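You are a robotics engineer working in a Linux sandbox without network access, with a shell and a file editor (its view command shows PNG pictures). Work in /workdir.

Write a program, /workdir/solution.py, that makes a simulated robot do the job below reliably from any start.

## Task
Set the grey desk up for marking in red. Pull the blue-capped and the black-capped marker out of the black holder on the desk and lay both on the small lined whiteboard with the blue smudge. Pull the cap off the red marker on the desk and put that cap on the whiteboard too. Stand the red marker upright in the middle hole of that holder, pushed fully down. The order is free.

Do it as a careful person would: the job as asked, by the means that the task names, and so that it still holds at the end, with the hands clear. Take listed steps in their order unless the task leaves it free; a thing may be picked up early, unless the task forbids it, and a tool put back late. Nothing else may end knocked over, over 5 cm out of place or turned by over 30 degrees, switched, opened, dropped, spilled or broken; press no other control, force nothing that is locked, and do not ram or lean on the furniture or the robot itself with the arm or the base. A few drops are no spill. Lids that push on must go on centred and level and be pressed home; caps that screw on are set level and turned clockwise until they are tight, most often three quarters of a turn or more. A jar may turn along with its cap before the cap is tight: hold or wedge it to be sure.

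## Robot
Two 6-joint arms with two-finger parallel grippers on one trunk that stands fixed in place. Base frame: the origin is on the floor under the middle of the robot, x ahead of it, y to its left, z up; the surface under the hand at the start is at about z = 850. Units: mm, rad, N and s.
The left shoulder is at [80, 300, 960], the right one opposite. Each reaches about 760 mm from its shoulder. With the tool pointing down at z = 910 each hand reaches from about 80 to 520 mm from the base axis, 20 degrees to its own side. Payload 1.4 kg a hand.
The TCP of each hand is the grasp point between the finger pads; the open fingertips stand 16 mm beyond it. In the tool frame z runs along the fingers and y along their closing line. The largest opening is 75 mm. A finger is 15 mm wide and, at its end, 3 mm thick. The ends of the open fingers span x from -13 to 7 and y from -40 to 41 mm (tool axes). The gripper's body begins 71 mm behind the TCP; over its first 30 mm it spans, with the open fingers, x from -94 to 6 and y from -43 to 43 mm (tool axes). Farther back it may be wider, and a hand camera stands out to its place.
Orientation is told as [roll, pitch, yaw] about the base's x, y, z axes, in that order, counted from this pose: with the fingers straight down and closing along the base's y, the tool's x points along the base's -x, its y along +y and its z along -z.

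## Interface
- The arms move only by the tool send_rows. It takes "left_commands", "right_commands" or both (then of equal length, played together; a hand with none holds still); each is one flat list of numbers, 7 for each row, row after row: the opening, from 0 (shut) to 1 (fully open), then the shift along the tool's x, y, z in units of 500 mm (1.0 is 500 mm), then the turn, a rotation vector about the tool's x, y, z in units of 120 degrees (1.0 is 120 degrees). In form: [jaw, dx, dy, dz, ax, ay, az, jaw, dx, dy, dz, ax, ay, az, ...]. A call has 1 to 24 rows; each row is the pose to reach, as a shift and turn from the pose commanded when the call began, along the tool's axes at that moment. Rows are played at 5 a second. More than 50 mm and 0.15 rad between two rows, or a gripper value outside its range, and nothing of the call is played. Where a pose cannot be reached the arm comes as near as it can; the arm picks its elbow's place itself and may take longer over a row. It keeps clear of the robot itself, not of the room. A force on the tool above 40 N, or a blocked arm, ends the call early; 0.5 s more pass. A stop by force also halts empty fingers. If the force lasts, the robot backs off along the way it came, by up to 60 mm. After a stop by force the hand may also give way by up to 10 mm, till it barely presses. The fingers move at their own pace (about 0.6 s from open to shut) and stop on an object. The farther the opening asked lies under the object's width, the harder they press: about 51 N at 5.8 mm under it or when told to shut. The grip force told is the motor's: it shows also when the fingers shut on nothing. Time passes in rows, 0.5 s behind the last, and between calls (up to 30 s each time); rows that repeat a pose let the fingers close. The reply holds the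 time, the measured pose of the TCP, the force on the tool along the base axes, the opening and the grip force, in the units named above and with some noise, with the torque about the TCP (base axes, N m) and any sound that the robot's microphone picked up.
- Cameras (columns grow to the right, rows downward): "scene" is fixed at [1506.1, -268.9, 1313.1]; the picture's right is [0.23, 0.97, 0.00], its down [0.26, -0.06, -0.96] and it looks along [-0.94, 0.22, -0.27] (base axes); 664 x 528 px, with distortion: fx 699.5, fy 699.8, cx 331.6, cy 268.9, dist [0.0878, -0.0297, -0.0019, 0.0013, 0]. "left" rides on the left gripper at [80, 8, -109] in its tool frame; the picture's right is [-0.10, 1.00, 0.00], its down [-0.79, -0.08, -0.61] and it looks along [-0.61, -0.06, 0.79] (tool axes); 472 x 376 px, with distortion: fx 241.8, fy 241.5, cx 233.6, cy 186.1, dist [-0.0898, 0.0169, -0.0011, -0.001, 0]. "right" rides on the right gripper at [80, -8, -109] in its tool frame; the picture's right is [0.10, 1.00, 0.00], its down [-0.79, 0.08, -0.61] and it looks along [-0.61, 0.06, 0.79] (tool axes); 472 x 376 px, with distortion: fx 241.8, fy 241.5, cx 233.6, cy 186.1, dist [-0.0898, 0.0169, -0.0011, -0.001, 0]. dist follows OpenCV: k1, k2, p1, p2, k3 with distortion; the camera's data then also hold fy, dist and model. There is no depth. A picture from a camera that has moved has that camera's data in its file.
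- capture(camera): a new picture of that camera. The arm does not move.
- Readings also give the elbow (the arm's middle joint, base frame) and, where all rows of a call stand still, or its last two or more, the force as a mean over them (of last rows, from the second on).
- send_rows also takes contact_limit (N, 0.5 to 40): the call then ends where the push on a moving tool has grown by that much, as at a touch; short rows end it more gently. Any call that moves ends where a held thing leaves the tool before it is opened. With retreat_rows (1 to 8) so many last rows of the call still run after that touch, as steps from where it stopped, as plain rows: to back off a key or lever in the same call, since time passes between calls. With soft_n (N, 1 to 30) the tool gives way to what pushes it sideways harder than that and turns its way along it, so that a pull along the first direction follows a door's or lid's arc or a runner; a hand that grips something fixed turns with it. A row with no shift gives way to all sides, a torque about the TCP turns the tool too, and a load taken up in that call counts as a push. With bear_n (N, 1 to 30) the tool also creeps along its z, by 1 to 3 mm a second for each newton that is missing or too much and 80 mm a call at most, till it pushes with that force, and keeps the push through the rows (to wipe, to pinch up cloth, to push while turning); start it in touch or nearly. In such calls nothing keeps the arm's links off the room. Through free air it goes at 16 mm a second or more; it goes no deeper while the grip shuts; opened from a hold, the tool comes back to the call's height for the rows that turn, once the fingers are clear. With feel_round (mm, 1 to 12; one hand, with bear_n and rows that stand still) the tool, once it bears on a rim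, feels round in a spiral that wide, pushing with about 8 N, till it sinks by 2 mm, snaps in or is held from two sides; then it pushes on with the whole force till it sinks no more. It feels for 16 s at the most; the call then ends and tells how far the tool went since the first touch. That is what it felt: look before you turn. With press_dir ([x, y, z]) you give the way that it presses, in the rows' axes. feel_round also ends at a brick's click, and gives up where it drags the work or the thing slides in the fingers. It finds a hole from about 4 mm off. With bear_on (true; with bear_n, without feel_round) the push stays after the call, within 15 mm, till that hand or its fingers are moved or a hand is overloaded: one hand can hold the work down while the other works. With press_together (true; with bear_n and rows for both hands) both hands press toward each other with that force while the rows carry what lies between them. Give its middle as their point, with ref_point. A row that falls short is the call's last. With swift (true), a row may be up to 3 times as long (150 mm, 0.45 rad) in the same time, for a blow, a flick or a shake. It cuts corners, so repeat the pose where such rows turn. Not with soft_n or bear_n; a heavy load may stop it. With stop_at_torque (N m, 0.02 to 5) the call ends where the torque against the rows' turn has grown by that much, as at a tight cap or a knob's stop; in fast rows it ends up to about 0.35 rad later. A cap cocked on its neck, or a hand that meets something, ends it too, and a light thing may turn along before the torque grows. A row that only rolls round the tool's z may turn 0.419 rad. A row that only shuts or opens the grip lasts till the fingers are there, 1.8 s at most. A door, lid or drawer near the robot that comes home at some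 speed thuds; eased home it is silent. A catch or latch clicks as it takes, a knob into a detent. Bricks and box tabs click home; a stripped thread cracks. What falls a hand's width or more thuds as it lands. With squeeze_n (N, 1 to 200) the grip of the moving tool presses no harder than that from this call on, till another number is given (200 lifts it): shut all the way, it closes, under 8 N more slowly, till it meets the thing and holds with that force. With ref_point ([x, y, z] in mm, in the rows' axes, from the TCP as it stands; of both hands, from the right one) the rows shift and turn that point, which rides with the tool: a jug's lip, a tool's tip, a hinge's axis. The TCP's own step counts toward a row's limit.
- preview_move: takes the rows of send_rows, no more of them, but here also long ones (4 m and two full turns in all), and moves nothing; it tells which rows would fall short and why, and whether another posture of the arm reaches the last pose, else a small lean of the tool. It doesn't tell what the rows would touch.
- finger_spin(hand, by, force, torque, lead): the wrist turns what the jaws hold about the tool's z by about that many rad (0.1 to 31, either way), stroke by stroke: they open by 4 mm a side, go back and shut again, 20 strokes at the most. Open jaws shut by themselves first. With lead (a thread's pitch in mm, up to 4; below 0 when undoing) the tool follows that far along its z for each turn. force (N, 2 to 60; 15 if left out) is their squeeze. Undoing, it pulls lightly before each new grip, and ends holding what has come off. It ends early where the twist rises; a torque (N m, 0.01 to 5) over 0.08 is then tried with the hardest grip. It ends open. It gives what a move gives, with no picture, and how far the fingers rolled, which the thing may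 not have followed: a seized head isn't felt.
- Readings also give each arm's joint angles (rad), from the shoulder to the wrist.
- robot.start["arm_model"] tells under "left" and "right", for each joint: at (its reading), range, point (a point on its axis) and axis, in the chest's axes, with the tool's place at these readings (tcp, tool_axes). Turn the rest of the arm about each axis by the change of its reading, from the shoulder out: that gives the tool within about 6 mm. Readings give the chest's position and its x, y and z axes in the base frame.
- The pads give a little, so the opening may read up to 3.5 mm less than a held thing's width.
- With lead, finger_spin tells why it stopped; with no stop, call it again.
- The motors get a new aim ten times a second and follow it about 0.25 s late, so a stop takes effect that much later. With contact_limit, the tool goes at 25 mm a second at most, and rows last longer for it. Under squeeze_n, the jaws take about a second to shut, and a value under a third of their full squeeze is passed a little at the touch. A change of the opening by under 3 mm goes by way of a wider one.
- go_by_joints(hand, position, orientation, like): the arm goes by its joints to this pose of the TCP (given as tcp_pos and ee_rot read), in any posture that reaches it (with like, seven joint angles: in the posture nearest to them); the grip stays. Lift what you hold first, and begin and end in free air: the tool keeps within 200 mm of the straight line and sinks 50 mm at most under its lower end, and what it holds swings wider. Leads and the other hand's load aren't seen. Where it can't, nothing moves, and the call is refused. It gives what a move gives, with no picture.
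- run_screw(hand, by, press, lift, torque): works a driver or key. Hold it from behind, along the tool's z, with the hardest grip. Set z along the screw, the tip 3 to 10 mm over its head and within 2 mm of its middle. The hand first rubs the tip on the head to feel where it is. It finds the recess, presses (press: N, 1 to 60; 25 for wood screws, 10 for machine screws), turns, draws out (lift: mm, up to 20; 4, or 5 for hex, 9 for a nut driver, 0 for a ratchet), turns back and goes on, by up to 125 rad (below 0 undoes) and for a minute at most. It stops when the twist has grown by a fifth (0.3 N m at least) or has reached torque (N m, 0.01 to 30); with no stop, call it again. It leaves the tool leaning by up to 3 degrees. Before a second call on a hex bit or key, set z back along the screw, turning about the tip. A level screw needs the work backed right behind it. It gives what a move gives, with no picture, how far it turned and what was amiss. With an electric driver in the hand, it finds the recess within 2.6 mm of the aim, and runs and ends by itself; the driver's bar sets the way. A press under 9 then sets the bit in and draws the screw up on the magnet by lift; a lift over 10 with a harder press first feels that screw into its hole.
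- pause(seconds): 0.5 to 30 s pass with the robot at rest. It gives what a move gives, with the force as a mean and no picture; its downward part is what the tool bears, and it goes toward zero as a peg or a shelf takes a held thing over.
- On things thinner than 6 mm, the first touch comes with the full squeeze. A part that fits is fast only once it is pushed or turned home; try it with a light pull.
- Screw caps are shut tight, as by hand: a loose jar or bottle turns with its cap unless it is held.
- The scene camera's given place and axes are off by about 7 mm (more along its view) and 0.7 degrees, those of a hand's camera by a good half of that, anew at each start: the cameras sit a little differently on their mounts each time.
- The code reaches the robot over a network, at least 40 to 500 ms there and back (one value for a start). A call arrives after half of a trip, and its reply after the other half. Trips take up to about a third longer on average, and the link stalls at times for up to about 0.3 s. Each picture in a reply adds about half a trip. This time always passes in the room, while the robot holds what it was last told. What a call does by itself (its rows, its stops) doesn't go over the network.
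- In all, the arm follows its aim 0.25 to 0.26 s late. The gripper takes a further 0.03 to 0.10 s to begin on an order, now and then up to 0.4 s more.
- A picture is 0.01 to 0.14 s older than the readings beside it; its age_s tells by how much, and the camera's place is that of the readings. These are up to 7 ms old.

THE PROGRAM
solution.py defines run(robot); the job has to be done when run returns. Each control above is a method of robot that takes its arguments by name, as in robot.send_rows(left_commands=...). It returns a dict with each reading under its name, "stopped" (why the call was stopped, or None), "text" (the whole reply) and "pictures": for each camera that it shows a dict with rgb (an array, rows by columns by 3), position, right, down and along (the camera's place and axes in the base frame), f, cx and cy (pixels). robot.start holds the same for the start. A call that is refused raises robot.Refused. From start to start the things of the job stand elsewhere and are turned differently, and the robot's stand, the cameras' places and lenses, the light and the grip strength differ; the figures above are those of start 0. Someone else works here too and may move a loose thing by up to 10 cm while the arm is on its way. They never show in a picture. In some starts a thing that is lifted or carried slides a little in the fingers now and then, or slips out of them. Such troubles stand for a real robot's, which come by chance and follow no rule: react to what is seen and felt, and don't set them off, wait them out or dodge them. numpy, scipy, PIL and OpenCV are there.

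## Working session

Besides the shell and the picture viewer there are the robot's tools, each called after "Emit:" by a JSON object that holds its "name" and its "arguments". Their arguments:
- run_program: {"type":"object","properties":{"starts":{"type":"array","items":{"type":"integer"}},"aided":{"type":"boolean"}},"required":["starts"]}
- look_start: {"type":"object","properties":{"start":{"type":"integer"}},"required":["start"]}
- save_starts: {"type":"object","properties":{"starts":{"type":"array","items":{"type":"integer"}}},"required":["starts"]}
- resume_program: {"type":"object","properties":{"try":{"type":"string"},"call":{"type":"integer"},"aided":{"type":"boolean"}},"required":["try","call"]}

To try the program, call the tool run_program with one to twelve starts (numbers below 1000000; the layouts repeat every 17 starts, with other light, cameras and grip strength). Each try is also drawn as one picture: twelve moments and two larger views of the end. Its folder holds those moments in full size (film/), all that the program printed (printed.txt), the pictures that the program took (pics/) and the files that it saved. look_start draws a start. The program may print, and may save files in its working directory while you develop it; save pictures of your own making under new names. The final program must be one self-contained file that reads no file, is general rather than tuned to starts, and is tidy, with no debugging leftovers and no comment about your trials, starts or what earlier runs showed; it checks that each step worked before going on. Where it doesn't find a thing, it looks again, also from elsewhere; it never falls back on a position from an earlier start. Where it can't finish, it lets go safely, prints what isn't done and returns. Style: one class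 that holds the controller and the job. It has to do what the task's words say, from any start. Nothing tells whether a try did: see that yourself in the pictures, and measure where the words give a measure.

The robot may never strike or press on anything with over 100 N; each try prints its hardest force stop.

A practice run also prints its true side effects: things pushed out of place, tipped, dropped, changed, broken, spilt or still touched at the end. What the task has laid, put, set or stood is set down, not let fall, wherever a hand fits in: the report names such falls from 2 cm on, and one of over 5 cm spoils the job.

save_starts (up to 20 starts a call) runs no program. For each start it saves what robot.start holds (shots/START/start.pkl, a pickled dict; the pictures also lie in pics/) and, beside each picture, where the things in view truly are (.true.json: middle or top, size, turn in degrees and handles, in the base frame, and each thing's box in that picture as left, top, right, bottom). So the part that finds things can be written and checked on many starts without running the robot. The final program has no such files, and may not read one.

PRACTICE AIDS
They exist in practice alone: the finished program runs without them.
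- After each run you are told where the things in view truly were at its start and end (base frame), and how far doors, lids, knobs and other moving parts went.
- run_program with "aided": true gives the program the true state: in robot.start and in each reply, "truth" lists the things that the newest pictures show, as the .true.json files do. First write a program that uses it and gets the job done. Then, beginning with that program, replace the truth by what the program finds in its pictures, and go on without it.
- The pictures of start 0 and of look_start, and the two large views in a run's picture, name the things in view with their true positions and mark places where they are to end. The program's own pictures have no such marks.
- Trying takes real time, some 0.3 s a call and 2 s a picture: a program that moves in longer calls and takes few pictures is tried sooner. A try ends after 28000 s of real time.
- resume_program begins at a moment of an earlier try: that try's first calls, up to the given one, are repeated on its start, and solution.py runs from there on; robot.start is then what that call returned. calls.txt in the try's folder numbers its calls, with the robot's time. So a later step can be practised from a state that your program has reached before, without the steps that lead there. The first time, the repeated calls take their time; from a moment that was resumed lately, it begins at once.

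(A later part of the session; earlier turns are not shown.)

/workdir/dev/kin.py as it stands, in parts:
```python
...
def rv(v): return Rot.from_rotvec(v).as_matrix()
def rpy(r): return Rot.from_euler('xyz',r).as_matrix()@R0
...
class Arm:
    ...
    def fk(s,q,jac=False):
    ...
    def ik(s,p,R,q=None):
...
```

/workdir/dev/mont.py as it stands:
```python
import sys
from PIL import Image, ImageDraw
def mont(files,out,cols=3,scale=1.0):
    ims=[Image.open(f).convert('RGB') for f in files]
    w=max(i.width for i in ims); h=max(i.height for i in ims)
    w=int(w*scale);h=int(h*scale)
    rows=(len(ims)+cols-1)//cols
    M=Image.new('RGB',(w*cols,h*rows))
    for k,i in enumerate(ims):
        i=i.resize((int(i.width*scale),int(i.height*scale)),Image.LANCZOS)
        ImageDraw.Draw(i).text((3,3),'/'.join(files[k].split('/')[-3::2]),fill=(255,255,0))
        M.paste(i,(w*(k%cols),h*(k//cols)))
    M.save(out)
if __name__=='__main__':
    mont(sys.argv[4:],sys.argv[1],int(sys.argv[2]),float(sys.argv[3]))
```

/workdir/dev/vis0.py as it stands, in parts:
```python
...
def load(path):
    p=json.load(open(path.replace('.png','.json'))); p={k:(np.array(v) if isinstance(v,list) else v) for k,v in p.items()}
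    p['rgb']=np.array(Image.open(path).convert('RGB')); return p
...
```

View /workdir/runs/003_start4/film.png

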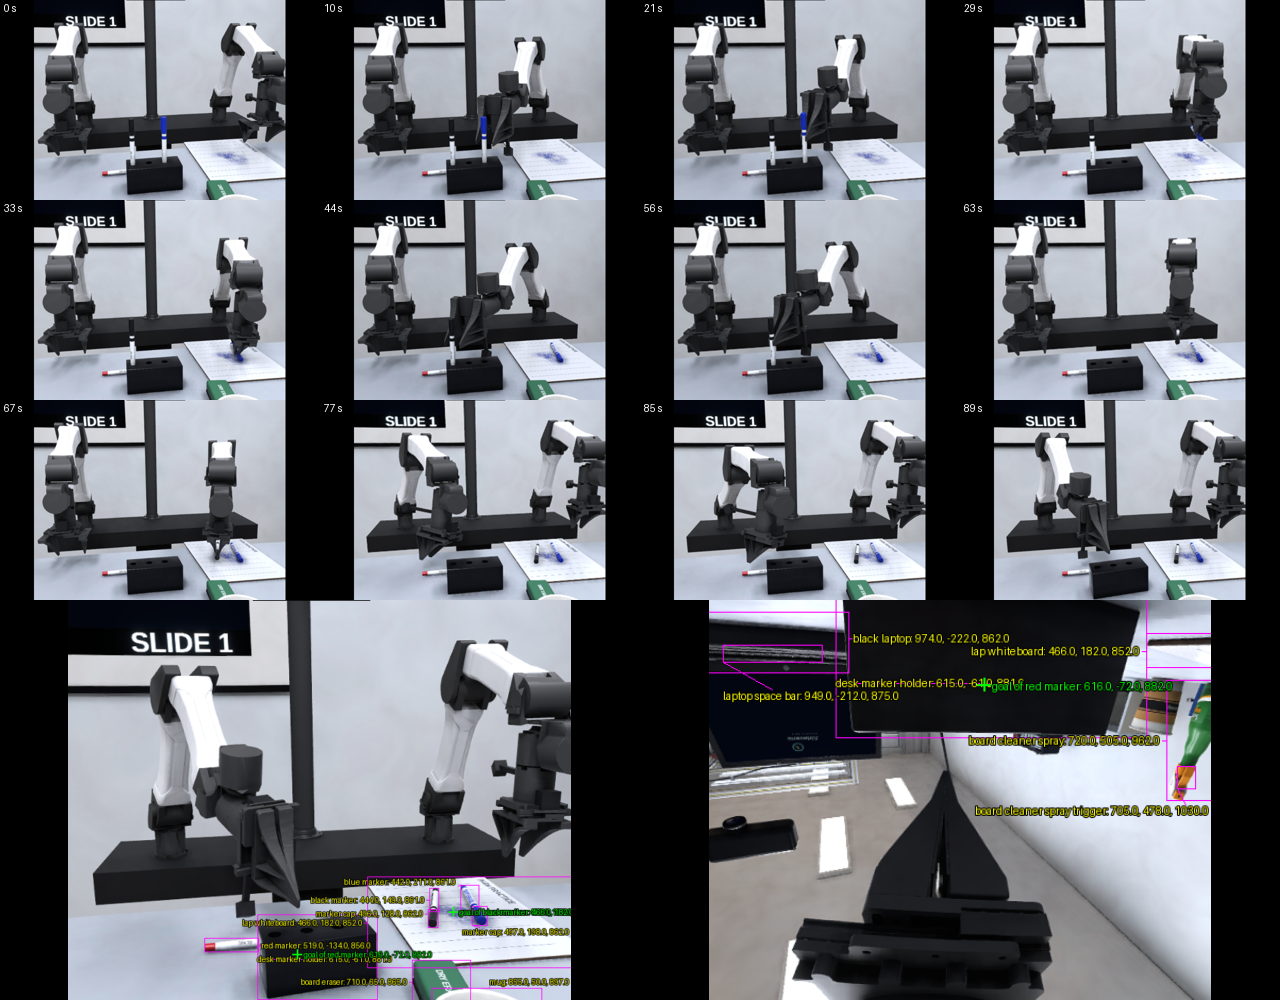

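```bash
cd /workdir/dev; cat > an1.py <<'EOF'
from kin import *
import sys
np.set_printoptions(precision=1,suppress=True,linewidth=170)
L=pickle.load(open(sys.argv[1],'rb')); st=L[0][2]
for h in ('left','right'):
    A=Arm(st,h); p=np.array(st[h+'_tcp_pos']); R=rpy(st[h+'_ee_rot']); qp=A.at.copy()
    for i,(n,k,o) in enumerate(L):
        if n!='send_rows' or h+'_commands' not in k: continue
        r=np.array(k[h+'_commands'][-7:]); p=p+R@r[1:4]*500; R=R@rv(r[4:]*2*np.pi/3)
        q=np.array(o[h+'_joint angles'])[[0,1,3,4,5,6]]
        qc,e=A.ik(p,R,q); pf,Rf=A.fk(q)
        print(i,h,'dq',(q-qp)*1000,'lag',(qc-q)*1000,'fk',pf-o[h+'_tcp_pos'])
        qp=q
        if o['stopped'] or 'out of reach' in o['text']: break
EOF
python3 an1.py ../runs/002_start4/log.pkl; python3 an1.py ../runs/003_start4/log.pkl | head -24
P=../runs/003_start4/pics; python3 mont.py /tmp/m.png 4 1.0 $P/008_left.png $P/011_left.png $P/023_left.png $P/028_left.png $P/032_left.png $P/036_left.png $P/043_left.png $P/058_left.png $P/063_left.png $P/071_left.png $P/076_right.png $P/081_right.png
```

```text
26 left dq [  -1.3  -19.6 -333.9  363.2   -0.8   -1.4] lag [-1.7 -7.5 -6.3  4.4 -0.2 -1.8] fk [ 0.2 -0.5 -0.3]
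27 left dq [  567.  -346.   874. -1935.    12.    12.] lag [  0.7   8.    8.5 -12.1  -3.5  -5. ] fk [0.2 0.3 0.8]
30 left dq [   0.  316. -206. -100.    0.   -2.] lag [  0.8   9.5 -10.4  -4.8  -3.4  -3. ] fk [0.5 0.7 0.7]
32 left dq [   0.  142. -193.   35.   -1.    0.] lag [ 0.8  9.2 -9.1 10.1 -2.4 -3. ] fk [ 0.1  0.  -0.1]
36 left dq [   2. -433.  394.   44.    1.    0.] lag [ -1.3 -16.8  13.6   8.5  -3.5  -3. ] fk [ 0.1 -0.3  0.1]
1 right dq [  -0.2   -3.5 -268.9  293.8    0.3    1.4] lag [ -1.  -15.   -8.5   1.9  -0.1  -3. ] fk [-0.3 -0.4 -0.2]
2 right dq [  328.  -140.   125.  -356.   -37. -1217.] lag [  6.3 -16.5  13.2  -8.7  -1.3  -5.6] fk [ 0.2 -0.2 -0.2]
5 right dq [ 0.  0. -1.  0.  0.  0.] lag [  5.5 -12.7   9.2  -7.5  -1.6  -6.4] fk [0.4 0.1 0.1]
6 right dq [0. 0. 0. 2. 0. 0.] lag [ 4.6 -9.   4.2 -8.2 -1.8 -7.2] fk [-0.2 -0.2 -0. ]
7 right dq [-1.  0.  0.  0.  0. -3.] lag [ 4.7 -5.2 -0.8 -7.  -2.1 -5. ] fk [-0.1 -0.2 -0.1]
8 right dq [ 0.  0. -4.  0.  0.  0.] lag [ 3.   2.3 -6.8 -4.5 -2.7 -6.7] fk [-0.3 -0.   0.3]
9 right dq [0. 0. 0. 0. 0. 0.] lag [ 3.9 -1.4 -1.8 -5.7 -2.4 -5.9] fk [-0.4  0.3  0.2]
10 right dq [0. 0. 0. 0. 0. 0.] lag [ 4.7 -5.2  3.2 -7.  -2.2 -5.1] fk [-0.3  0.2  0.2]
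11 right dq [ 1.  0.  5. -6.  0.  0.] lag [  5.4 -12.7   8.2  -3.5  -1.6  -3.4] fk [-0.1  0.1 -0.2]
12 right dq [ 0. -5. 11. -1.  0.  0.] lag [  7.2 -15.3   7.2  -5.   -1.   -1.8] fk [ 0.2 -0.3 -0.3]
13 right dq [ 6.  0. -2.  1.  0.  1.] lag [  6.2 -12.6   5.7  -5.3   0.7   1.9] fk [-0.1  0.4  0.2]
14 right dq [5. 0. 0. 0. 0. 6.] lag [  6.2 -10.    2.2  -4.6   2.4   0.6] fk [ 0.1 -0.4  0.2]
15 right dq [-2.  0.  2.  0.  0.  0.] lag [  3.2 -12.7   3.7  -5.3   0.7  -4.1] fk [-0.1 -0.7 -0.7]
16 right dq [-2. -2.  0. -1.  0. -2.] lag [  0.2 -13.2   7.1  -5.   -0.9  -6.7] fk [-0.  -0.5 -0.2]
17 right dq [ 0.  0. -2.  1.  0.  0.] lag [  0.2 -13.3   1.3   1.9  -0.9  -6.7] fk [ 0.3 -0.3  0.3]
18 right dq [-1.  0. -2.  6.  0.  0.] lag [  1.2 -13.1  -4.8   3.8  -1.   -6.8] fk [ 0.2 -0.2  0.3]
19 right dq [0. 0. 0. 0. 0. 0.] lag [  1.3 -13.3   3.2  -4.   -0.9  -6.7] fk [ 0.2 -0.4  0.2]
20 right dq [ 0.  0.  0. -4.  0.  0.] lag [  1.2 -13.2  11.1  -7.9  -0.9  -6.7] fk [ 0.4 -0.1  0.5]
21 right dq [  75.  287. -253.   37.   23.   61.] lag [ 8.7  7.6 -6.4  3.4  5.3  9.3] fk [ 0.3 -0.4 -0.4]
24 right dq [ -75. -285.  253.  -51.  -19.  -66.] lag [  0.4 -11.5   6.3   7.1  -5.3  -2.6] fk [-0.1 -0.3  0.3]
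25 right dq [-336.  107. -120.  353.   35. 1216.] lag [-2.3  8.9 -2.6  3.1 -7.1  7.7] fk [-0.4 -0.9 -0.8]
1 left dq [  -4.3  -19.6 -389.9  411.2   -0.8   -1.4] lag [ 1.3 -2.6  2.8 -1.5 -0.2 -1.8] fk [ 0.2 -0.1  0.4]
2 left dq [  565.  -332.  1061. -2219.     5.    12.] lag [ 5.7  5.5 11.8 -9.2  3.5 -5. ] fk [0.6 0.4 0.7]
3 left dq [   4.  377. -321.  -45.    0.    2.] lag [  1.8   9.2 -11.1  -1.1   3.5  -7. ] fk [0.2 0.1 1. ]
4 left dq [   0.  159. -253.   78.   -1.   -2.] lag [  1.8  14.7 -16.7  15.    4.6  -5. ] fk [-0.3 -0.6  0.5]
5 left dq [  0.  21. -12.   0.   0.   0.] lag [  3.4  11.2 -14.4   7.2   6.1  -4.9] fk [-0.2  0.1 -0.1]
6 left dq [ 1.  0. -5.  4.  1.  0.] lag [  2.8   5.6 -10.4   9.7   5.6  -4.9] fk [ 0.2  0.2 -0.7]
9 left dq [ 0.  0. -2.  0. -1.  0.] lag [ 2.8  5.6 -8.4  9.7  6.5 -4.9] fk [0.6 0.3 0.2]
11 left dq [ 0.  0. -2.  3.  0.  0.] lag [  2.8  -2.5 -10.7  19.1   6.5  -4.9] fk [0.6 0.2 0.2]
12 left dq [ 0.  0. -7. 13.  0.  0.] lag [  2.8 -10.3  -8.6  19.    6.6  -4.8] fk [0.6 0.2 0.1]
13 left dq [ 0. -2. -7. 14.  0.  0.] lag [  2.8 -16.   -6.6  17.6   6.6  -4.8] fk [0.6 0.3 0.9]
14 left dq [ 0. -1. -3. 14. -2.  0.] lag [  2.8 -22.6  -8.7  16.4   8.6  -4.8] fk [-0.1 -0.2 -1. ]
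15 left dq [ 0. -9. -2. 14.  0.  0.] lag [  2.8 -21.  -12.2  15.2   8.6  -4.8] fk [ 0.3  0.2 -0.5]
16 left dq [ 2. -7. -7. 14.  0.  0.] lag [  0.8 -21.3 -10.8  14.1   8.6  -4.8] fk [-0.1 -0.4  0.5]
17 left dq [-2. -7. -3. 13.  0.  0.] lag [  2.8 -21.3 -13.7  14.1   8.6  -4.8] fk [ 0.2  0.6 -0.8]
18 left dq [  0.  -9. -13.  18.   0.   0.] lag [  2.8 -19.3  -6.9   9.2   8.6  -4.8] fk [0.4 0.4 0.7]
19 left dq [  2. -40. -49.  91.   5.   0.] lag [  0.8 -18.4  -2.1   1.5   3.6  -4.8] fk [-0.2 -0.2  0.1]
22 left dq [   0. -466.  587. -124.    4.    0.] lag [  1.5 -20.6  10.   -5.4   0.3  -4.8] fk [ 0.1  0.4 -0.8]
23 left dq [ -340.   705. -1344.  2185.    -6.     2.] lag [ -8.6  27.5 -41.5   6.9   3.8  -7.3] fk [-0.  -0.1 -0.3]
26 left dq [   0.    4.  154. -169.    0.    0.] lag [-8.6 12.6  3.   4.3  3.8 -7.3] fk [-0.1 -0.2 -0.3]
27 left dq [  0.   7.  59. -63.   0.   0.] lag [ -8.6  22.1  33.9 -39.2   3.8  -7.3] fk [ 0.1 -0.1 -0. ]
65 right dq [  -2.2   -6.5 -267.9  289.8    0.3   -0.6] lag [  1.  -12.   -9.5   5.9  -0.1  -1. ] fk [ 0.  -0.5 -0.1]
66 right dq [ 390.  336. -506.  180.  164. -503.] lag [ 198.9  462.3 -800.     8.9  127.2 -492.7] fk [ 0.2 -0.1  0.2]
```

View /tmp/m.png

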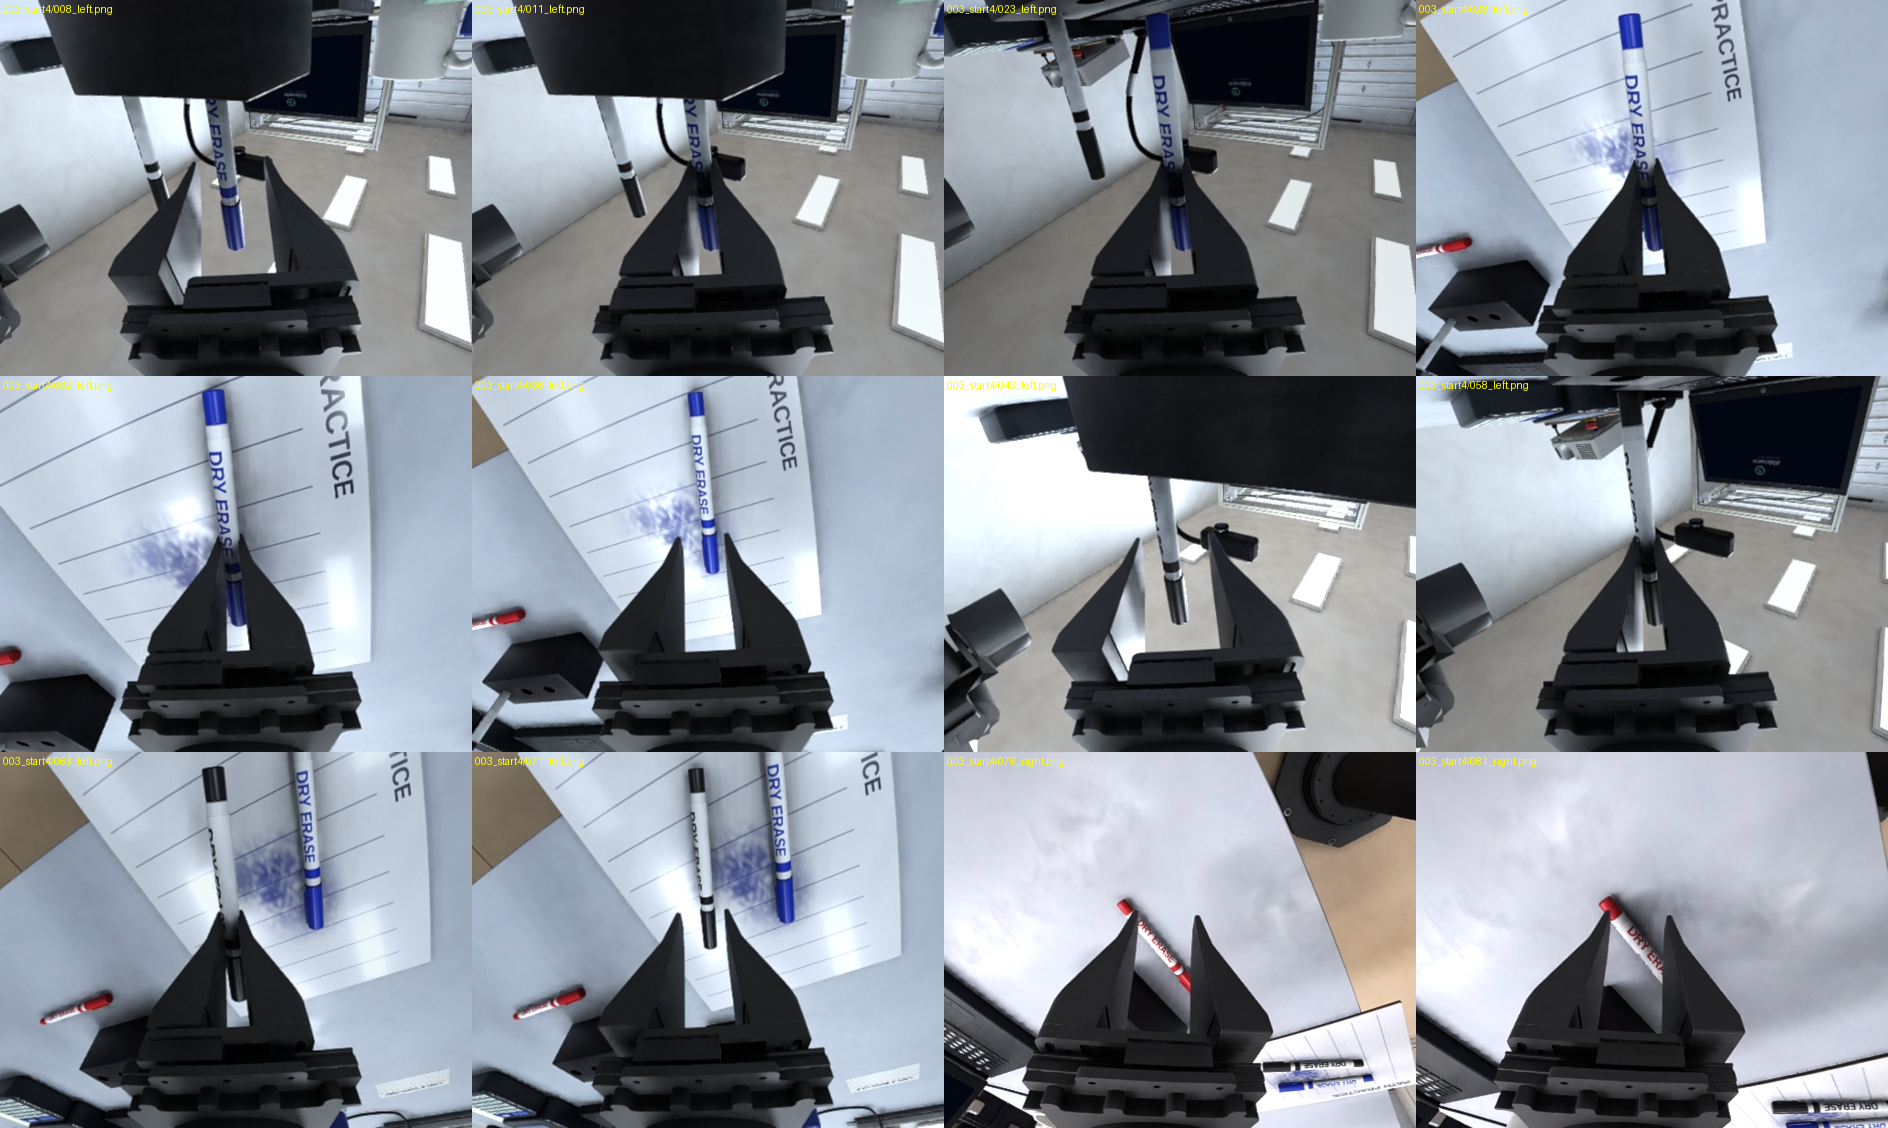

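```bash
cd /workdir/dev; cat > base1.py <<'EOF'
import numpy as np, pickle, time, os
from scipy.spatial.transform import Rotation as Rot
np.set_printoptions(precision=2,suppress=True,linewidth=170)
R0=np.diag([-1.,1.,-1.]); UP=np.array([0,0,1.])
def rv(v): return Rot.from_rotvec(v).as_matrix()
def logR(R): return Rot.from_matrix(R).as_rotvec()
def rpy(r): return Rot.from_euler('xyz',r).as_matrix()@R0
def unit(v): return np.asarray(v,float)/np.linalg.norm(v)
def toolR(az,tilt,roll=0):
    return Rot.from_euler('z',az,degrees=True).as_matrix()@Rot.from_euler('y',-tilt,degrees=True).as_matrix()@Rot.from_euler('z',roll,degrees=True).as_matrix()@R0
K=[0,1,3,4,5,6]
class Arm:
    def __init__(s,start,side):
        m=start['arm_model'][side]
        c=np.array(start['chest position'])
        s.at=np.array(m['at'])[K]; s.rng=np.array(m['range'])[K]
        s.pt=np.array(m['point'])[K]+c; s.ax=np.array(m['axis'])[K]; s.ax/=np.linalg.norm(s.ax,axis=1)[:,None]
        s.tcp=np.array(m['tcp'])+c; s.R=np.array(m['tool_axes']).T
    def fk(s,q,jac=False):
        R=np.eye(3); t=np.zeros(3); P=[];A=[]
        Rs=Rot.from_rotvec(s.ax*(q-s.at)[:,None]).as_matrix()
        for i in range(6):
            P.append(R@s.pt[i]+t); A.append(R@s.ax[i])
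            t=t+R@(s.pt[i]-Rs[i]@s.pt[i]); R=R@Rs[i]
        p=R@s.tcp+t
        if jac:
            P=np.array(P);A=np.array(A)
            return p,R@s.R,np.vstack([np.cross(A,p-P).T,A.T])
        return p,R@s.R
    def ik(s,p,R,q=None):
        q=s.at.copy() if q is None else q.copy()
        W=np.array([1,1,1,200,200,200.])
        for it in range(40):
            pp,RR,J=s.fk(q,True)
            e=np.r_[p-pp,logR(R@RR.T)]*W
            if np.linalg.norm(e)<0.05: return q
            J=J*W[:,None]
            dq=np.linalg.solve(J.T@J+50*np.eye(6),J.T@e)
            dq*=min(1,0.5/np.abs(dq).max())
            q=np.clip(q+dq,s.rng[:,0],s.rng[:,1])
        return None
class X:
    def __init__(s,robot):
        s.r=robot; s.last=robot.start; s.log=[('start',{},robot.start)]; s.jaw={'left':1.,'right':1.}
        s.cmd={h:s.pose(h) for h in s.jaw}; s.arm={h:Arm(robot.start,h) for h in s.jaw}
        s.truth=robot.start.get('truth')
    def call(s,name,**k):
        o=getattr(s.r,name)(**k); s.log.append((name,k,o))
        if 'left_tcp_pos' in o: s.last=o
        s.truth=o.get('truth',s.truth)
        for l in o['text'].split('\n'):
            if not l.startswith(('left_','right_','chest','t:','taken')) and 'joints allow' not in l: print('   !!',len(s.log)-1,l)
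        return o
    def pose(s,h): return np.array(s.last[h+'_tcp_pos'],float),rpy(s.last[h+'_ee_rot'])
    def q(s,h): return np.array(s.last[h+'_joint angles'])[K]
    def play(s,h,poses,jaw=None,**k):
        if jaw is not None: s.jaw[h]=jaw
        for i in range(0,len(poses),24):
            p0,Rc=s.cmd[h]; rows=[]
            for p,R in poses[i:i+24]: rows+=[s.jaw[h],*(Rc.T@(p-p0)/500),*(logR(Rc.T@R)/(2*np.pi/3))]
            o=s.call('send_rows',**{h+'_commands':[float(x) for x in rows]},**k)
            s.cmd[h]=(p,R); pm,Rm=s.pose(h)
            print(len(s.log)-1,'t',o['t'],h,'at',pm,'err',pm-p,'rot',np.degrees(logR(Rm@R.T)),'F',o[h+'_wrist_force'],'gap',o[h+'_finger_gap'],o[h+'_grip_force'])
            if o.get('stopped') or 'out of reach' in o['text'] or 'bear_n' in k: s.cmd[h]=s.pose(h); break
        return o
    def go(s,h,p,R=None,jaw=None,step=30,astep=0.12,hold=0,**k):
        p0,Rc=s.cmd[h]; p=np.array(p,float)
        if R is None: R=Rc
        w=logR(Rc.T@R)
        n=int(max(1,np.ceil(np.linalg.norm(p-p0)/step),np.ceil(np.linalg.norm(w)/astep)))
        return s.play(h,[(p0+(p-p0)*i/n,Rc@rv(w*i/n)) for i in list(range(1,n+1))+[n]*hold],jaw,**k)
    def swing(s,h,p,R,jaw=None,**k):
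        A=s.arm[h]; q0=A.ik(*s.cmd[h],s.q(h)); q1=A.ik(np.array(p,float),R)
        if q0 is None: q0=s.q(h)
        print('   swing to',q1)
        for n in range(1,60):
            P=[A.fk(q0+(q1-q0)*i/n) for i in range(n+1)]
            if all(np.linalg.norm(a[0]-b[0])<35 and np.linalg.norm(logR(a[1].T@b[1]))<0.13 for a,b in zip(P,P[1:])): break
        return s.play(h,P[1:],jaw,**k)
    def rel(s,h,d,**k): return s.go(h,s.cmd[h][0]+np.array(d,float),**k)
    def cap(s,*cs):
        for c in cs: o=s.call('capture',camera=c); print(len(s.log)-1,'capture',c)
        return o
    def thing(s,n,k=0):
        return np.array([t for t in s.truth if t['name']==n][k].get('centre'),float)
    def save(s): pickle.dump(s.log,open('log.pkl','wb'))
    def fine(s,h,p,R=None,n=2,**k):
        p=np.array(p,float)
        s.go(h,p,R,**k)
        for i in range(n):
            e=p-s.pose(h)[0]
            if np.linalg.norm(e)<1.2: break
            s.rel(h,e)
    def tr(s,*names):
        for t in s.truth:
            if any(n==t['name'] for n in names) and 'centre' in t: print('      T',t['name'],t['centre'],t['yaw'],t['tilt'],t['foot_top_z'])
EOF
cat > t1.py <<'EOF'
from base1 import *
st=pickle.load(open('../shots/0/start.pkl','rb')); L=Arm(st,'left');Rr=Arm(st,'right')
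print('uncap')
for P in ([380,0,990],[420,0,990],[460,0,990],[420,-40,990]):
  for az in (60,70,80):
    P=np.array(P,float); print(P,az,Rr.ik(P,toolR(az,78)),L.ik(P+[0,0,55],toolR(-az,85)),L.ik(P+[0,0,140],toolR(-az,85)))
print('pick')
def pickR(lean,roll,yaw=90):
    return rv(np.radians([0,0,yaw]))@rv([np.radians(roll),0,0])@rv([0,np.radians(lean),0])@R0
for x,y in((469,-134),(519,-134),(569,-134),(519,-84),(519,-184)):
  for roll in (0,5,10,15,20,25):
    R=pickR(12,roll); g=np.array([x,y,856])-R[:,2]*10
    print(x,y,roll,R[:,2],Rr.ik(g,R),Rr.ik(g-R[:,2]*40,R) is not None)
EOF
python3 t1.py
```

```text
uncap
[380.   0. 990.] 60 [ 0.6  -0.03  2.42 -0.59  1.14 -0.1 ] [ 0.59 -0.12  2.39 -0.6   1.11 -0.04] [ 0.59 -0.22  2.12 -0.23  1.11 -0.04]
[380.   0. 990.] 70 [ 0.53  0.02  2.36 -0.54  0.89 -0.17] [ 0.51 -0.06  2.33 -0.58  0.86 -0.08] [ 0.51 -0.16  2.06 -0.22  0.86 -0.08]
[380.   0. 990.] 80 [ 0.47  0.09  2.27 -0.44  0.67 -0.27] [ 0.45  0.01  2.25 -0.54  0.63 -0.12] [ 0.45 -0.08  1.98 -0.19  0.63 -0.12]
[420.   0. 990.] 60 [ 0.53  0.1   2.29 -0.58  1.07 -0.12] [ 0.52  0.01  2.27 -0.6   1.05 -0.05] [ 0.52 -0.09  2.01 -0.25  1.05 -0.05]
[420.   0. 990.] 70 [ 0.47  0.15  2.22 -0.51  0.84 -0.19] [ 0.45  0.07  2.2  -0.58  0.8  -0.08] [ 0.45 -0.02  1.94 -0.23  0.8  -0.08]
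[420.   0. 990.] 80 [ 0.42  0.22  2.11 -0.39  0.63 -0.3 ] [ 0.4   0.15  2.1  -0.51  0.58 -0.13] [ 0.4   0.06  1.84 -0.17  0.58 -0.13]
[460.   0. 990.] 60 [ 0.48  0.22  2.14 -0.54  1.01 -0.13] [ 0.46  0.14  2.12 -0.59  0.99 -0.06] [ 0.46  0.05  1.87 -0.25  0.99 -0.06]
[460.   0. 990.] 70 [ 0.42  0.27  2.06 -0.46  0.79 -0.21] [ 0.41  0.2   2.04 -0.55  0.76 -0.09] [ 0.41  0.12  1.79 -0.21  0.76 -0.09]
[460.   0. 990.] 80 [ 0.38  0.34  1.94 -0.32  0.59 -0.32] [ 0.36  0.28  1.93 -0.47  0.54 -0.15] [ 0.36  0.2   1.68 -0.14  0.54 -0.15]
[420. -40. 990.] 60 [ 0.42  0.03  2.36 -0.56  0.96 -0.15] [ 0.62  0.09  2.18 -0.61  1.15 -0.04] [ 0.62 -0.    1.93 -0.26  1.15 -0.04]
[420. -40. 990.] 70 [ 0.36  0.09  2.27 -0.48  0.73 -0.24] [ 0.55  0.14  2.12 -0.58  0.9  -0.07] [ 0.55  0.05  1.87 -0.24  0.9  -0.07]
[420. -40. 990.] 80 [ 0.32  0.16  2.15 -0.32  0.53 -0.37] [ 0.5   0.21  2.03 -0.53  0.68 -0.11] [ 0.5   0.13  1.78 -0.19  0.68 -0.11]
pick
469 -134 0 [-0.   -0.21 -0.98] [ 0.54  0.95  0.95  1.35  1.75 -1.02] False
469 -134 5 [-0.09 -0.21 -0.97] [ 0.53  1.06  0.74  1.52  1.71 -1.04] False
469 -134 10 [-0.17 -0.21 -0.96] None False
469 -134 15 [-0.25 -0.21 -0.94] None False
469 -134 20 [-0.33 -0.21 -0.92] None False
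469 -134 25 [-0.41 -0.21 -0.89] None False
519 -134 0 [-0.   -0.21 -0.98] None False
519 -134 5 [-0.09 -0.21 -0.97] None False
519 -134 10 [-0.17 -0.21 -0.96] None False
519 -134 15 [-0.25 -0.21 -0.94] None False
519 -134 20 [-0.33 -0.21 -0.92] None False
519 -134 25 [-0.41 -0.21 -0.89] None False
569 -134 0 [-0.   -0.21 -0.98] None False
569 -134 5 [-0.09 -0.21 -0.97] None False
569 -134 10 [-0.17 -0.21 -0.96] None False
569 -134 15 [-0.25 -0.21 -0.94] None False
569 -134 20 [-0.33 -0.21 -0.92] None False
569 -134 25 [-0.41 -0.21 -0.89] None False
519 -84 0 [-0.   -0.21 -0.98] None False
519 -84 5 [-0.09 -0.21 -0.97] None False
519 -84 10 [-0.17 -0.21 -0.96] None False
519 -84 15 [-0.25 -0.21 -0.94] None False
519 -84 20 [-0.33 -0.21 -0.92] None False
519 -84 25 [-0.41 -0.21 -0.89] None False
519 -184 0 [-0.   -0.21 -0.98] [ 0.4   1.08  0.69  1.45  1.76 -1.16] False
519 -184 5 [-0.09 -0.21 -0.97] None False
519 -184 10 [-0.17 -0.21 -0.96] None False
519 -184 15 [-0.25 -0.21 -0.94] None False
519 -184 20 [-0.33 -0.21 -0.92] None False
519 -184 25 [-0.41 -0.21 -0.89] None False
```

```bash
cd /workdir/dev; cat > t1.py <<'EOF'
from base1 import *
st=pickle.load(open('../shots/0/start.pkl','rb')); L=Arm(st,'left');Rr=Arm(st,'right')
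def pickR(lean,roll,yaw=90):
    return rv(np.radians([0,0,yaw]))@rv([np.radians(roll),0,0])@rv([0,np.radians(lean),0])@R0
for lean in (0,12):
 for x,y in((469,-134),(519,-134),(569,-134),(519,-84),(519,-184)):
  for roll in (0,5,10,15,20,25,30):
    R=pickR(lean,-roll); g=np.array([x,y,856])-R[:,2]*10
    q=Rr.ik(g,R)
    if q is not None:
        print(lean,x,y,roll,q,[Rr.ik(g-R[:,2]*d,R) is not None for d in (15,30,60,100)])
        if Rr.ik(g-R[:,2]*60,R) is not None: break
EOF
python3 t1.py
```

```text
0 469 -134 0 [ 0.47  0.81  1.15  1.18  1.57 -1.1 ] [True, True, True, False]
0 519 -134 0 [ 0.43  1.09  0.63  1.42  1.57 -1.14] [True, False, False, False]
0 519 -134 5 [ 0.44  0.94  0.91  1.21  1.61 -1.13] [True, True, True, False]
0 569 -134 10 [ 0.41  1.15  0.52  1.31  1.64 -1.16] [True, True, False, False]
0 569 -134 15 [ 0.43  0.98  0.87  1.06  1.68 -1.16] [True, True, True, True]
0 519 -84 5 [ 0.53  1.13  0.55  1.38  1.61 -1.04] [True, False, False, False]
0 519 -84 10 [ 0.55  0.97  0.86  1.16  1.66 -1.03] [True, True, True, False]
0 519 -184 0 [ 0.34  0.95  0.9   1.3   1.57 -1.24] [True, True, False, False]
0 519 -184 5 [ 0.35  0.83  1.1   1.12  1.6  -1.23] [True, True, True, True]
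12 469 -134 0 [ 0.54  0.95  0.95  1.35  1.75 -1.02] [True, True, False, False]
12 469 -134 5 [ 0.56  0.85  1.12  1.21  1.79 -1.  ] [True, True, True, False]
12 519 -134 5 [ 0.5   1.13  0.6   1.44  1.8  -1.05] [True, False, False, False]
12 519 -134 10 [ 0.52  0.99  0.88  1.23  1.84 -1.04] [True, True, True, False]
12 569 -134 15 [ 0.48  1.22  0.44  1.34  1.88 -1.08] [True, False, False, False]
12 569 -134 20 [ 0.5   1.04  0.81  1.08  1.92 -1.07] [True, True, True, True]
12 519 -84 15 [ 0.62  1.07  0.73  1.25  1.89 -0.94] [True, True, True, False]
12 519 -184 0 [ 0.4   1.08  0.69  1.45  1.76 -1.16] [True, False, False, False]
12 519 -184 5 [ 0.41  0.95  0.94  1.26  1.8  -1.15] [True, True, True, False]
```

```bash
cd /workdir/dev; cat > e3.py <<'EOF'
def pickR(lean,roll,yaw=90):
    return rv(np.radians([0,0,yaw]))@rv([np.radians(-roll),0,0])@rv([0,np.radians(lean),0])@R0
def run(robot):
    x=X(robot); RM='red marker'; HO='desk marker holder'
    try:
        red=x.thing(RM); wb=x.thing('lap whiteboard')
        x.go('right',[380,-300,950])
        R=pickR(8,10)
        g=np.array([red[0],red[1]+9,856])-R[:,2]*10
        x.swing('right',g-R[:,2]*90,pickR(8,18),jaw=0.36)
        x.cap('right')
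        x.go('right',g-R[:,2]*45,R)
        x.cap('right')
        x.fine('right',g-R[:,2]*15+[2,0,0],R)
        x.cap('right')
        x.rel('right',R[:,2]*35,contact_limit=5,step=4)
        x.cap('right','scene')
        x.rel('right',[0,0,0],jaw=0,hold=1); x.tr(RM)
        x.cap('right')
        x.rel('right',-R[:,2]*50); x.tr(RM)
        x.cap('right')
        x.go('left',[380,300,950])
        P=np.array([420,-20,985.]); R=toolR(70,82)
        x.swing('right',[400,-150,1000],toolR(40,82)); x.tr(RM)
        x.go('right',P,R); x.cap('right','scene'); x.tr(RM,'marker cap')
        m=x.thing(RM); c=min([np.array(t['centre']) for t in x.truth if t['name']=='marker cap'],key=lambda c:np.linalg.norm(c-m))
        RL=toolR(-65,85); g=c+[0,0,2]-RL[:,2]*8
        x.swing('left',g-RL[:,2]*130,RL,jaw=0.45); x.cap('left')
        x.go('left',g-RL[:,2]*50,RL); x.cap('left')
        x.fine('left',g,RL); x.cap('left','right','scene')
        x.rel('left',[0,0,0],jaw=0,hold=1); x.tr(RM,'marker cap'); x.cap('left','right')
        for i in range(8):
            o=x.rel('left',[0,0,12],step=6,hold=1); x.tr(RM,'marker cap'); print('      right',o['right_tcp_pos'],o['right_wrist_force'])
        x.cap('left','right','scene')
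        x.rel('left',-RL[:,2]*100)
        p=np.array([wb[0]-30,wb[1],920]); az=np.degrees(np.arctan2(p[1]-300,p[0]-60))
        x.swing('left',p,toolR(az,-3)); x.cap('left','scene')
        x.rel('left',[0,0,-35])
        x.rel('left',[0,0,-40],contact_limit=5,step=4); x.tr('marker cap')
        x.rel('left',[0,0,0],jaw=0.35,hold=1); x.tr('marker cap')
        x.rel('left',[-10,0,45]); x.cap('left'); x.tr('marker cap')
        hole=x.thing(HO)+[0,-11.5,31]
        az=np.degrees(np.arctan2(hole[1]+300,hole[0]-60)); R=toolR(az,82)
        x.swing('right',hole+[-90,-40,100],R); x.cap('right')
        x.go('right',hole+[0,0,95]-R[:,2]*10,R); x.cap('right','scene'); x.tr(RM)
        x.swing('left',hole+[-50,110,120],toolR(-60,30),jaw=1); x.cap('left')
        x.swing('left',hole+[-40,90,80],toolR(-60,40),jaw=1); x.cap('left','scene'); x.tr(RM,HO)
    finally:
        x.save()
EOF
cat base1.py e3.py > ../solution.py
```

```text
(no output)
```

Emit:
{"name": "run_program", "arguments": {"starts": [4], "aided": true}}

```text
start 4: the program crashed; ended at 59 s after 59 calls; force stops 0; side effects: none; picture: runs/004_start4/film.png
truly, at the start (base frame, mm): blue marker middle [600.0, -43.0, 948.0], turned -90.0 degrees; lap whiteboard middle [466.0, 182.0, 852.0], turned 0.0 degrees; black marker middle [600.0, -120.0, 948.0], turned -50.0 degrees; red marker middle [519.0, -134.0, 856.0], turned 0.0 degrees; lap whiteboard top [466.0, 182.0, 855.0], turned 0.0 degrees; desk marker holder second hole top [600.0, -81.0, 882.0], turned -90.0 degrees; marker cap middle [519.0, -78.0, 857.0], turned 0.0 degrees; marker cap middle [600.0, -120.0, 1004.0], turned -50.0 degrees; desk marker holder middle [600.0, -70.0, 881.0], turned -90.0 degrees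; marker cap middle [600.0, -43.0, 1004.0], turned -90.0 degrees; board eraser middle [710.0, 65.0, 865.0], turned -6.0 degrees; board cleaner spray middle [720.0, 505.0, 962.0], turned 60.0 degrees; pendant reset key middle [752.0, -534.0, 897.0], slid to -0.0 (shut 0.0, open 2.0)
truly, at the end (base frame, mm): blue marker middle [607.0, -50.0, 948.0], turned -68.0 degrees; lap whiteboard middle [466.0, 182.0, 852.0], turned 0.0 degrees; black marker middle [378.0, 198.0, 861.0], turned 70.0 degrees; red marker middle [519.0, -134.0, 856.0], turned 0.0 degrees; lap whiteboard top [466.0, 182.0, 855.0], turned 0.0 degrees; desk marker holder second hole top [600.0, -81.0, 882.0], turned -91.0 degrees; marker cap middle [432.0, 181.0, 862.0], turned 70.0 degrees; marker cap middle [615.0, -58.0, 1003.0], turned -68.0 degrees; desk marker holder middle [600.0, -69.0, 881.0], turned -91.0 degrees; marker cap middle [519.0, -78.0, 857.0], turned 0.0 degrees; board eraser middle [710.0, 65.0, 865.0], turned -6.0 degrees; mug middle [855.0, 50.0, 897.0], turned 110.0 degrees; board cleaner spray trigger middle [705.0, 478.0, 1030.0], turned to -0.0 degrees (shut 0.0, open 20.0); black laptop middle [974.0, -222.0, 862.0], turned -89.0 degrees; board cleaner spray middle [720.0, 505.0, 962.0], turned 60.0 degrees
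truly, parts that move: pendant reset key slides from 0 (shut) to 2 (open) mm: -0 at the start, -0 to -0 on the way, -0 at the end; laptop space bar slides from 0 (shut) to 2 (open) mm: -0 at the start, -0 to -0 on the way, -0 at the end; board cleaner spray trigger turns from 0 (shut) to 20 (open) degrees: -0 at the start, -0 to -0 on the way, -0 at the end
8 0.01] F [7.7, -3.2, 1.3] gap 11.9 51.8
   swing to [ 0.3   0.74  1.06  1.39  1.57 -0.  ]
47 t 48.4 left at [433.4 179.8 923.3] err [-2.6 -2.2  3.3] rot [-0.4  -0.32 -0.32] F [-10.7, 2.4, -1.7] gap 11.9 51.9
48 capture left
49 capture scene
50 t 50.0 left at [436.5 179.6 890.4] err [ 0.5 -2.4  5.4] rot [-0.5  -0.82 -0.27] F [0.5, -0.8, 1.7] gap 11.9 52.6
   !! 51 stopped in row 6 (left hand): the force on the tool changed by as much as was asked; the commanded pose now lies on the row's line, as far along as the tool got
51 t 51.9 left at [433.3 180.4 876.2] err [-2.7 -1.6 31.2] rot [-0.23  0.23 -0.38] F [-2.0, 0.7, -0.4] gap 11.9 52.4
      T marker cap [431.0, 181.0, 864.0] 67.0 89 [855.0, 873.0]
      T marker cap [519.0, -78.0, 857.0] 0.0 89 [847.0, 866.0]
      T marker cap [615.0, -58.0, 1003.0] -68.0 12 [981.0, 1024.0]
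52 t 53.2 left at [435.1 180.4 878. ] err [1.8 0.  1.8] rot [ 0.06 -0.38  0.33] F [-4.7, 1.5, 0.1] gap 26.1 0.1
      T marker cap [432.0, 181.0, 862.0] 70.0 89 [854.0, 870.0]
      T marker cap [519.0, -78.0, 857.0] 0.0 89 [847.0, 866.0]
      T marker cap [615.0, -58.0, 1003.0] -68.0 12 [981.0, 1024.0]
53 t 54.3 left at [424.3 182.4 913.8] err [ 1.   2.  -7.4] rot [0.42 0.77 0.22] F [2.9, -1.1, -1.9] gap 26.1 0.1
54 capture left
      T marker cap [432.0, 181.0, 862.0] 70.0 89 [854.0, 870.0]
      T marker cap [519.0, -78.0, 857.0] 0.0 89 [847.0, 866.0]
      T marker cap [615.0, -58.0, 1003.0] -68.0 12 [981.0, 1024.0]
   swing to [ 0.38  0.07  2.3  -0.66  1.56 -0.  ]
55 t 56.6 right at [ 507.5 -120.9 1007.3] err [-2.49 -0.39 -4.69] rot [-0.21  0.67  0.28] F [1.2, 1.0, -3.1] gap 0.1 39.8
56 capture right
57 t 58.2 right at [ 587.2  -87.9 1012.2] err [-3.63 -3.67  3.81] rot [ 0.15 -0.36 -0.  ] F [-6.9, -2.8, -0.9] gap 0.1 40.5
58 capture right
59 capture scene
      T red marker [519.0, -134.0, 856.0] 0.0 89 [848.0, 864.0]
   swing to None
Traceback (most recent call last):
  File "solution.py", line 142, in run
    x.swing('left',hole+[-50,110,120],toolR(-60,30),jaw=1); x.cap('left')
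    ~~~~~~~^^^^^^^^^^^^^^^^^^^^^^^^^^^^^^^^^^^^^^^^^^^^^^^
  File "solution.py", line 77, in swing
    P=[A.fk(q0+(q1-q0)*i/n) for i in range(n+1)]
                ~~^~~
TypeError: unsupported operand type(s) for -: 'NoneType' and 'float'
```

```bash
cd /workdir; head -24 runs/004_start4/printed.txt | cut -c1-200; P=runs/004_start4/pics; python3 dev/mont.py /tmp/m.png 4 1.0 $(ls $P/*right.png | sed -n 2,8p); python3 dev/mont.py /tmp/m2.png 1 1.5 $(ls $P/*scene.png | sed -n 2p)
```

```text
1 t 1.2 right at [ 378.4 -299.   944.8] err [-1.6  1.  -5.2] rot [-0.01  0.92  0.  ] F [0.3, -0.6, -2.4] gap 75.2 0.0
   swing to [ 0.58  0.77  0.93  1.25  1.86 -1.  ]
2 t 4.5 right at [ 500.1 -113.6  957.4] err [-1.7  -2.52  3.88] rot [ 0.4   0.27 -0.35] F [-2.0, -1.8, -1.3] gap 27.0 0.0
3 capture right
4 t 5.9 right at [ 509.  -117.3  912.9] err [-0.54  0.05  3.26] rot [-0.21 -0.38 -0.14] F [-9.5, -5.2, -2.1] gap 27.0 0.0
5 capture right
6 t 7.2 right at [ 517.8 -119.1  887.8] err [1.1  2.42 7.42] rot [ 0.06 -1.01 -0.17] F [-3.1, -0.3, 3.4] gap 27.0 0.1
7 t 8.1 right at [ 515.2 -122.1  875. ] err [-0.4   1.84  2.04] rot [-0.33 -0.38 -0.25] F [2.1, 2.2, 0.7] gap 27.0 0.0
8 t 9.0 right at [ 515.9 -123.6  878.9] err [-1.2  -0.24  0.56] rot [-0.44 -0.26 -0.27] F [-5.8, -2.7, -1.8] gap 27.0 0.0
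9 capture right
   !! 10 stopped in row 3 (right hand): the force on the tool changed by as much as was asked; the commanded pose now lies on the row's line, as far along as the tool got
10 t 10.6 right at [ 516.5 -123.8  878.1] err [-6.62  4.43 33.89] rot [-0.43 -0.09 -0.29] F [-5.4, -3.1, -2.0] gap 27.0 0.0
11 capture right
12 capture scene
13 t 12.4 right at [ 516.5 -123.6  878.1] err [0.  0.2 0. ] rot [ 0.11 -0.    0.06] F [-3.1, -1.2, -0.4] gap 0.1 40.0
      T red marker [519.0, -134.0, 856.0] 0.0 89 [848.0, 864.0]
14 capture right
15 t 13.8 right at [ 509.8 -120.3  920. ] err [ 1.9  -3.46 -6.86] rot [-0.26  0.86  0.16] F [-0.5, -0.8, -1.6] gap 0.1 40.5
      T red marker [519.0, -134.0, 856.0] 0.0 89 [848.0, 864.0]
16 capture right
17 t 15.3 left at [377.8 299.1 944.1] err [-2.2 -0.9 -5.9] rot [ 0.06  0.97 -0.  ] F [-4.0, 0.1, -2.9] gap 75.1 0.1
   swing to [ 0.22 -0.33  2.69 -0.63  1.1  -0.07]
18 t 19.2 right at [ 403.3 -151.3 1001. ] err [ 3.3  -1.3   1.01] rot [0.02 0.03 0.51] F [5.0, 1.9, 0.1] gap 0.1 40.1
      T red marker [519.0, -134.0, 856.0] 0.0 89 [848.0, 864.0]
```

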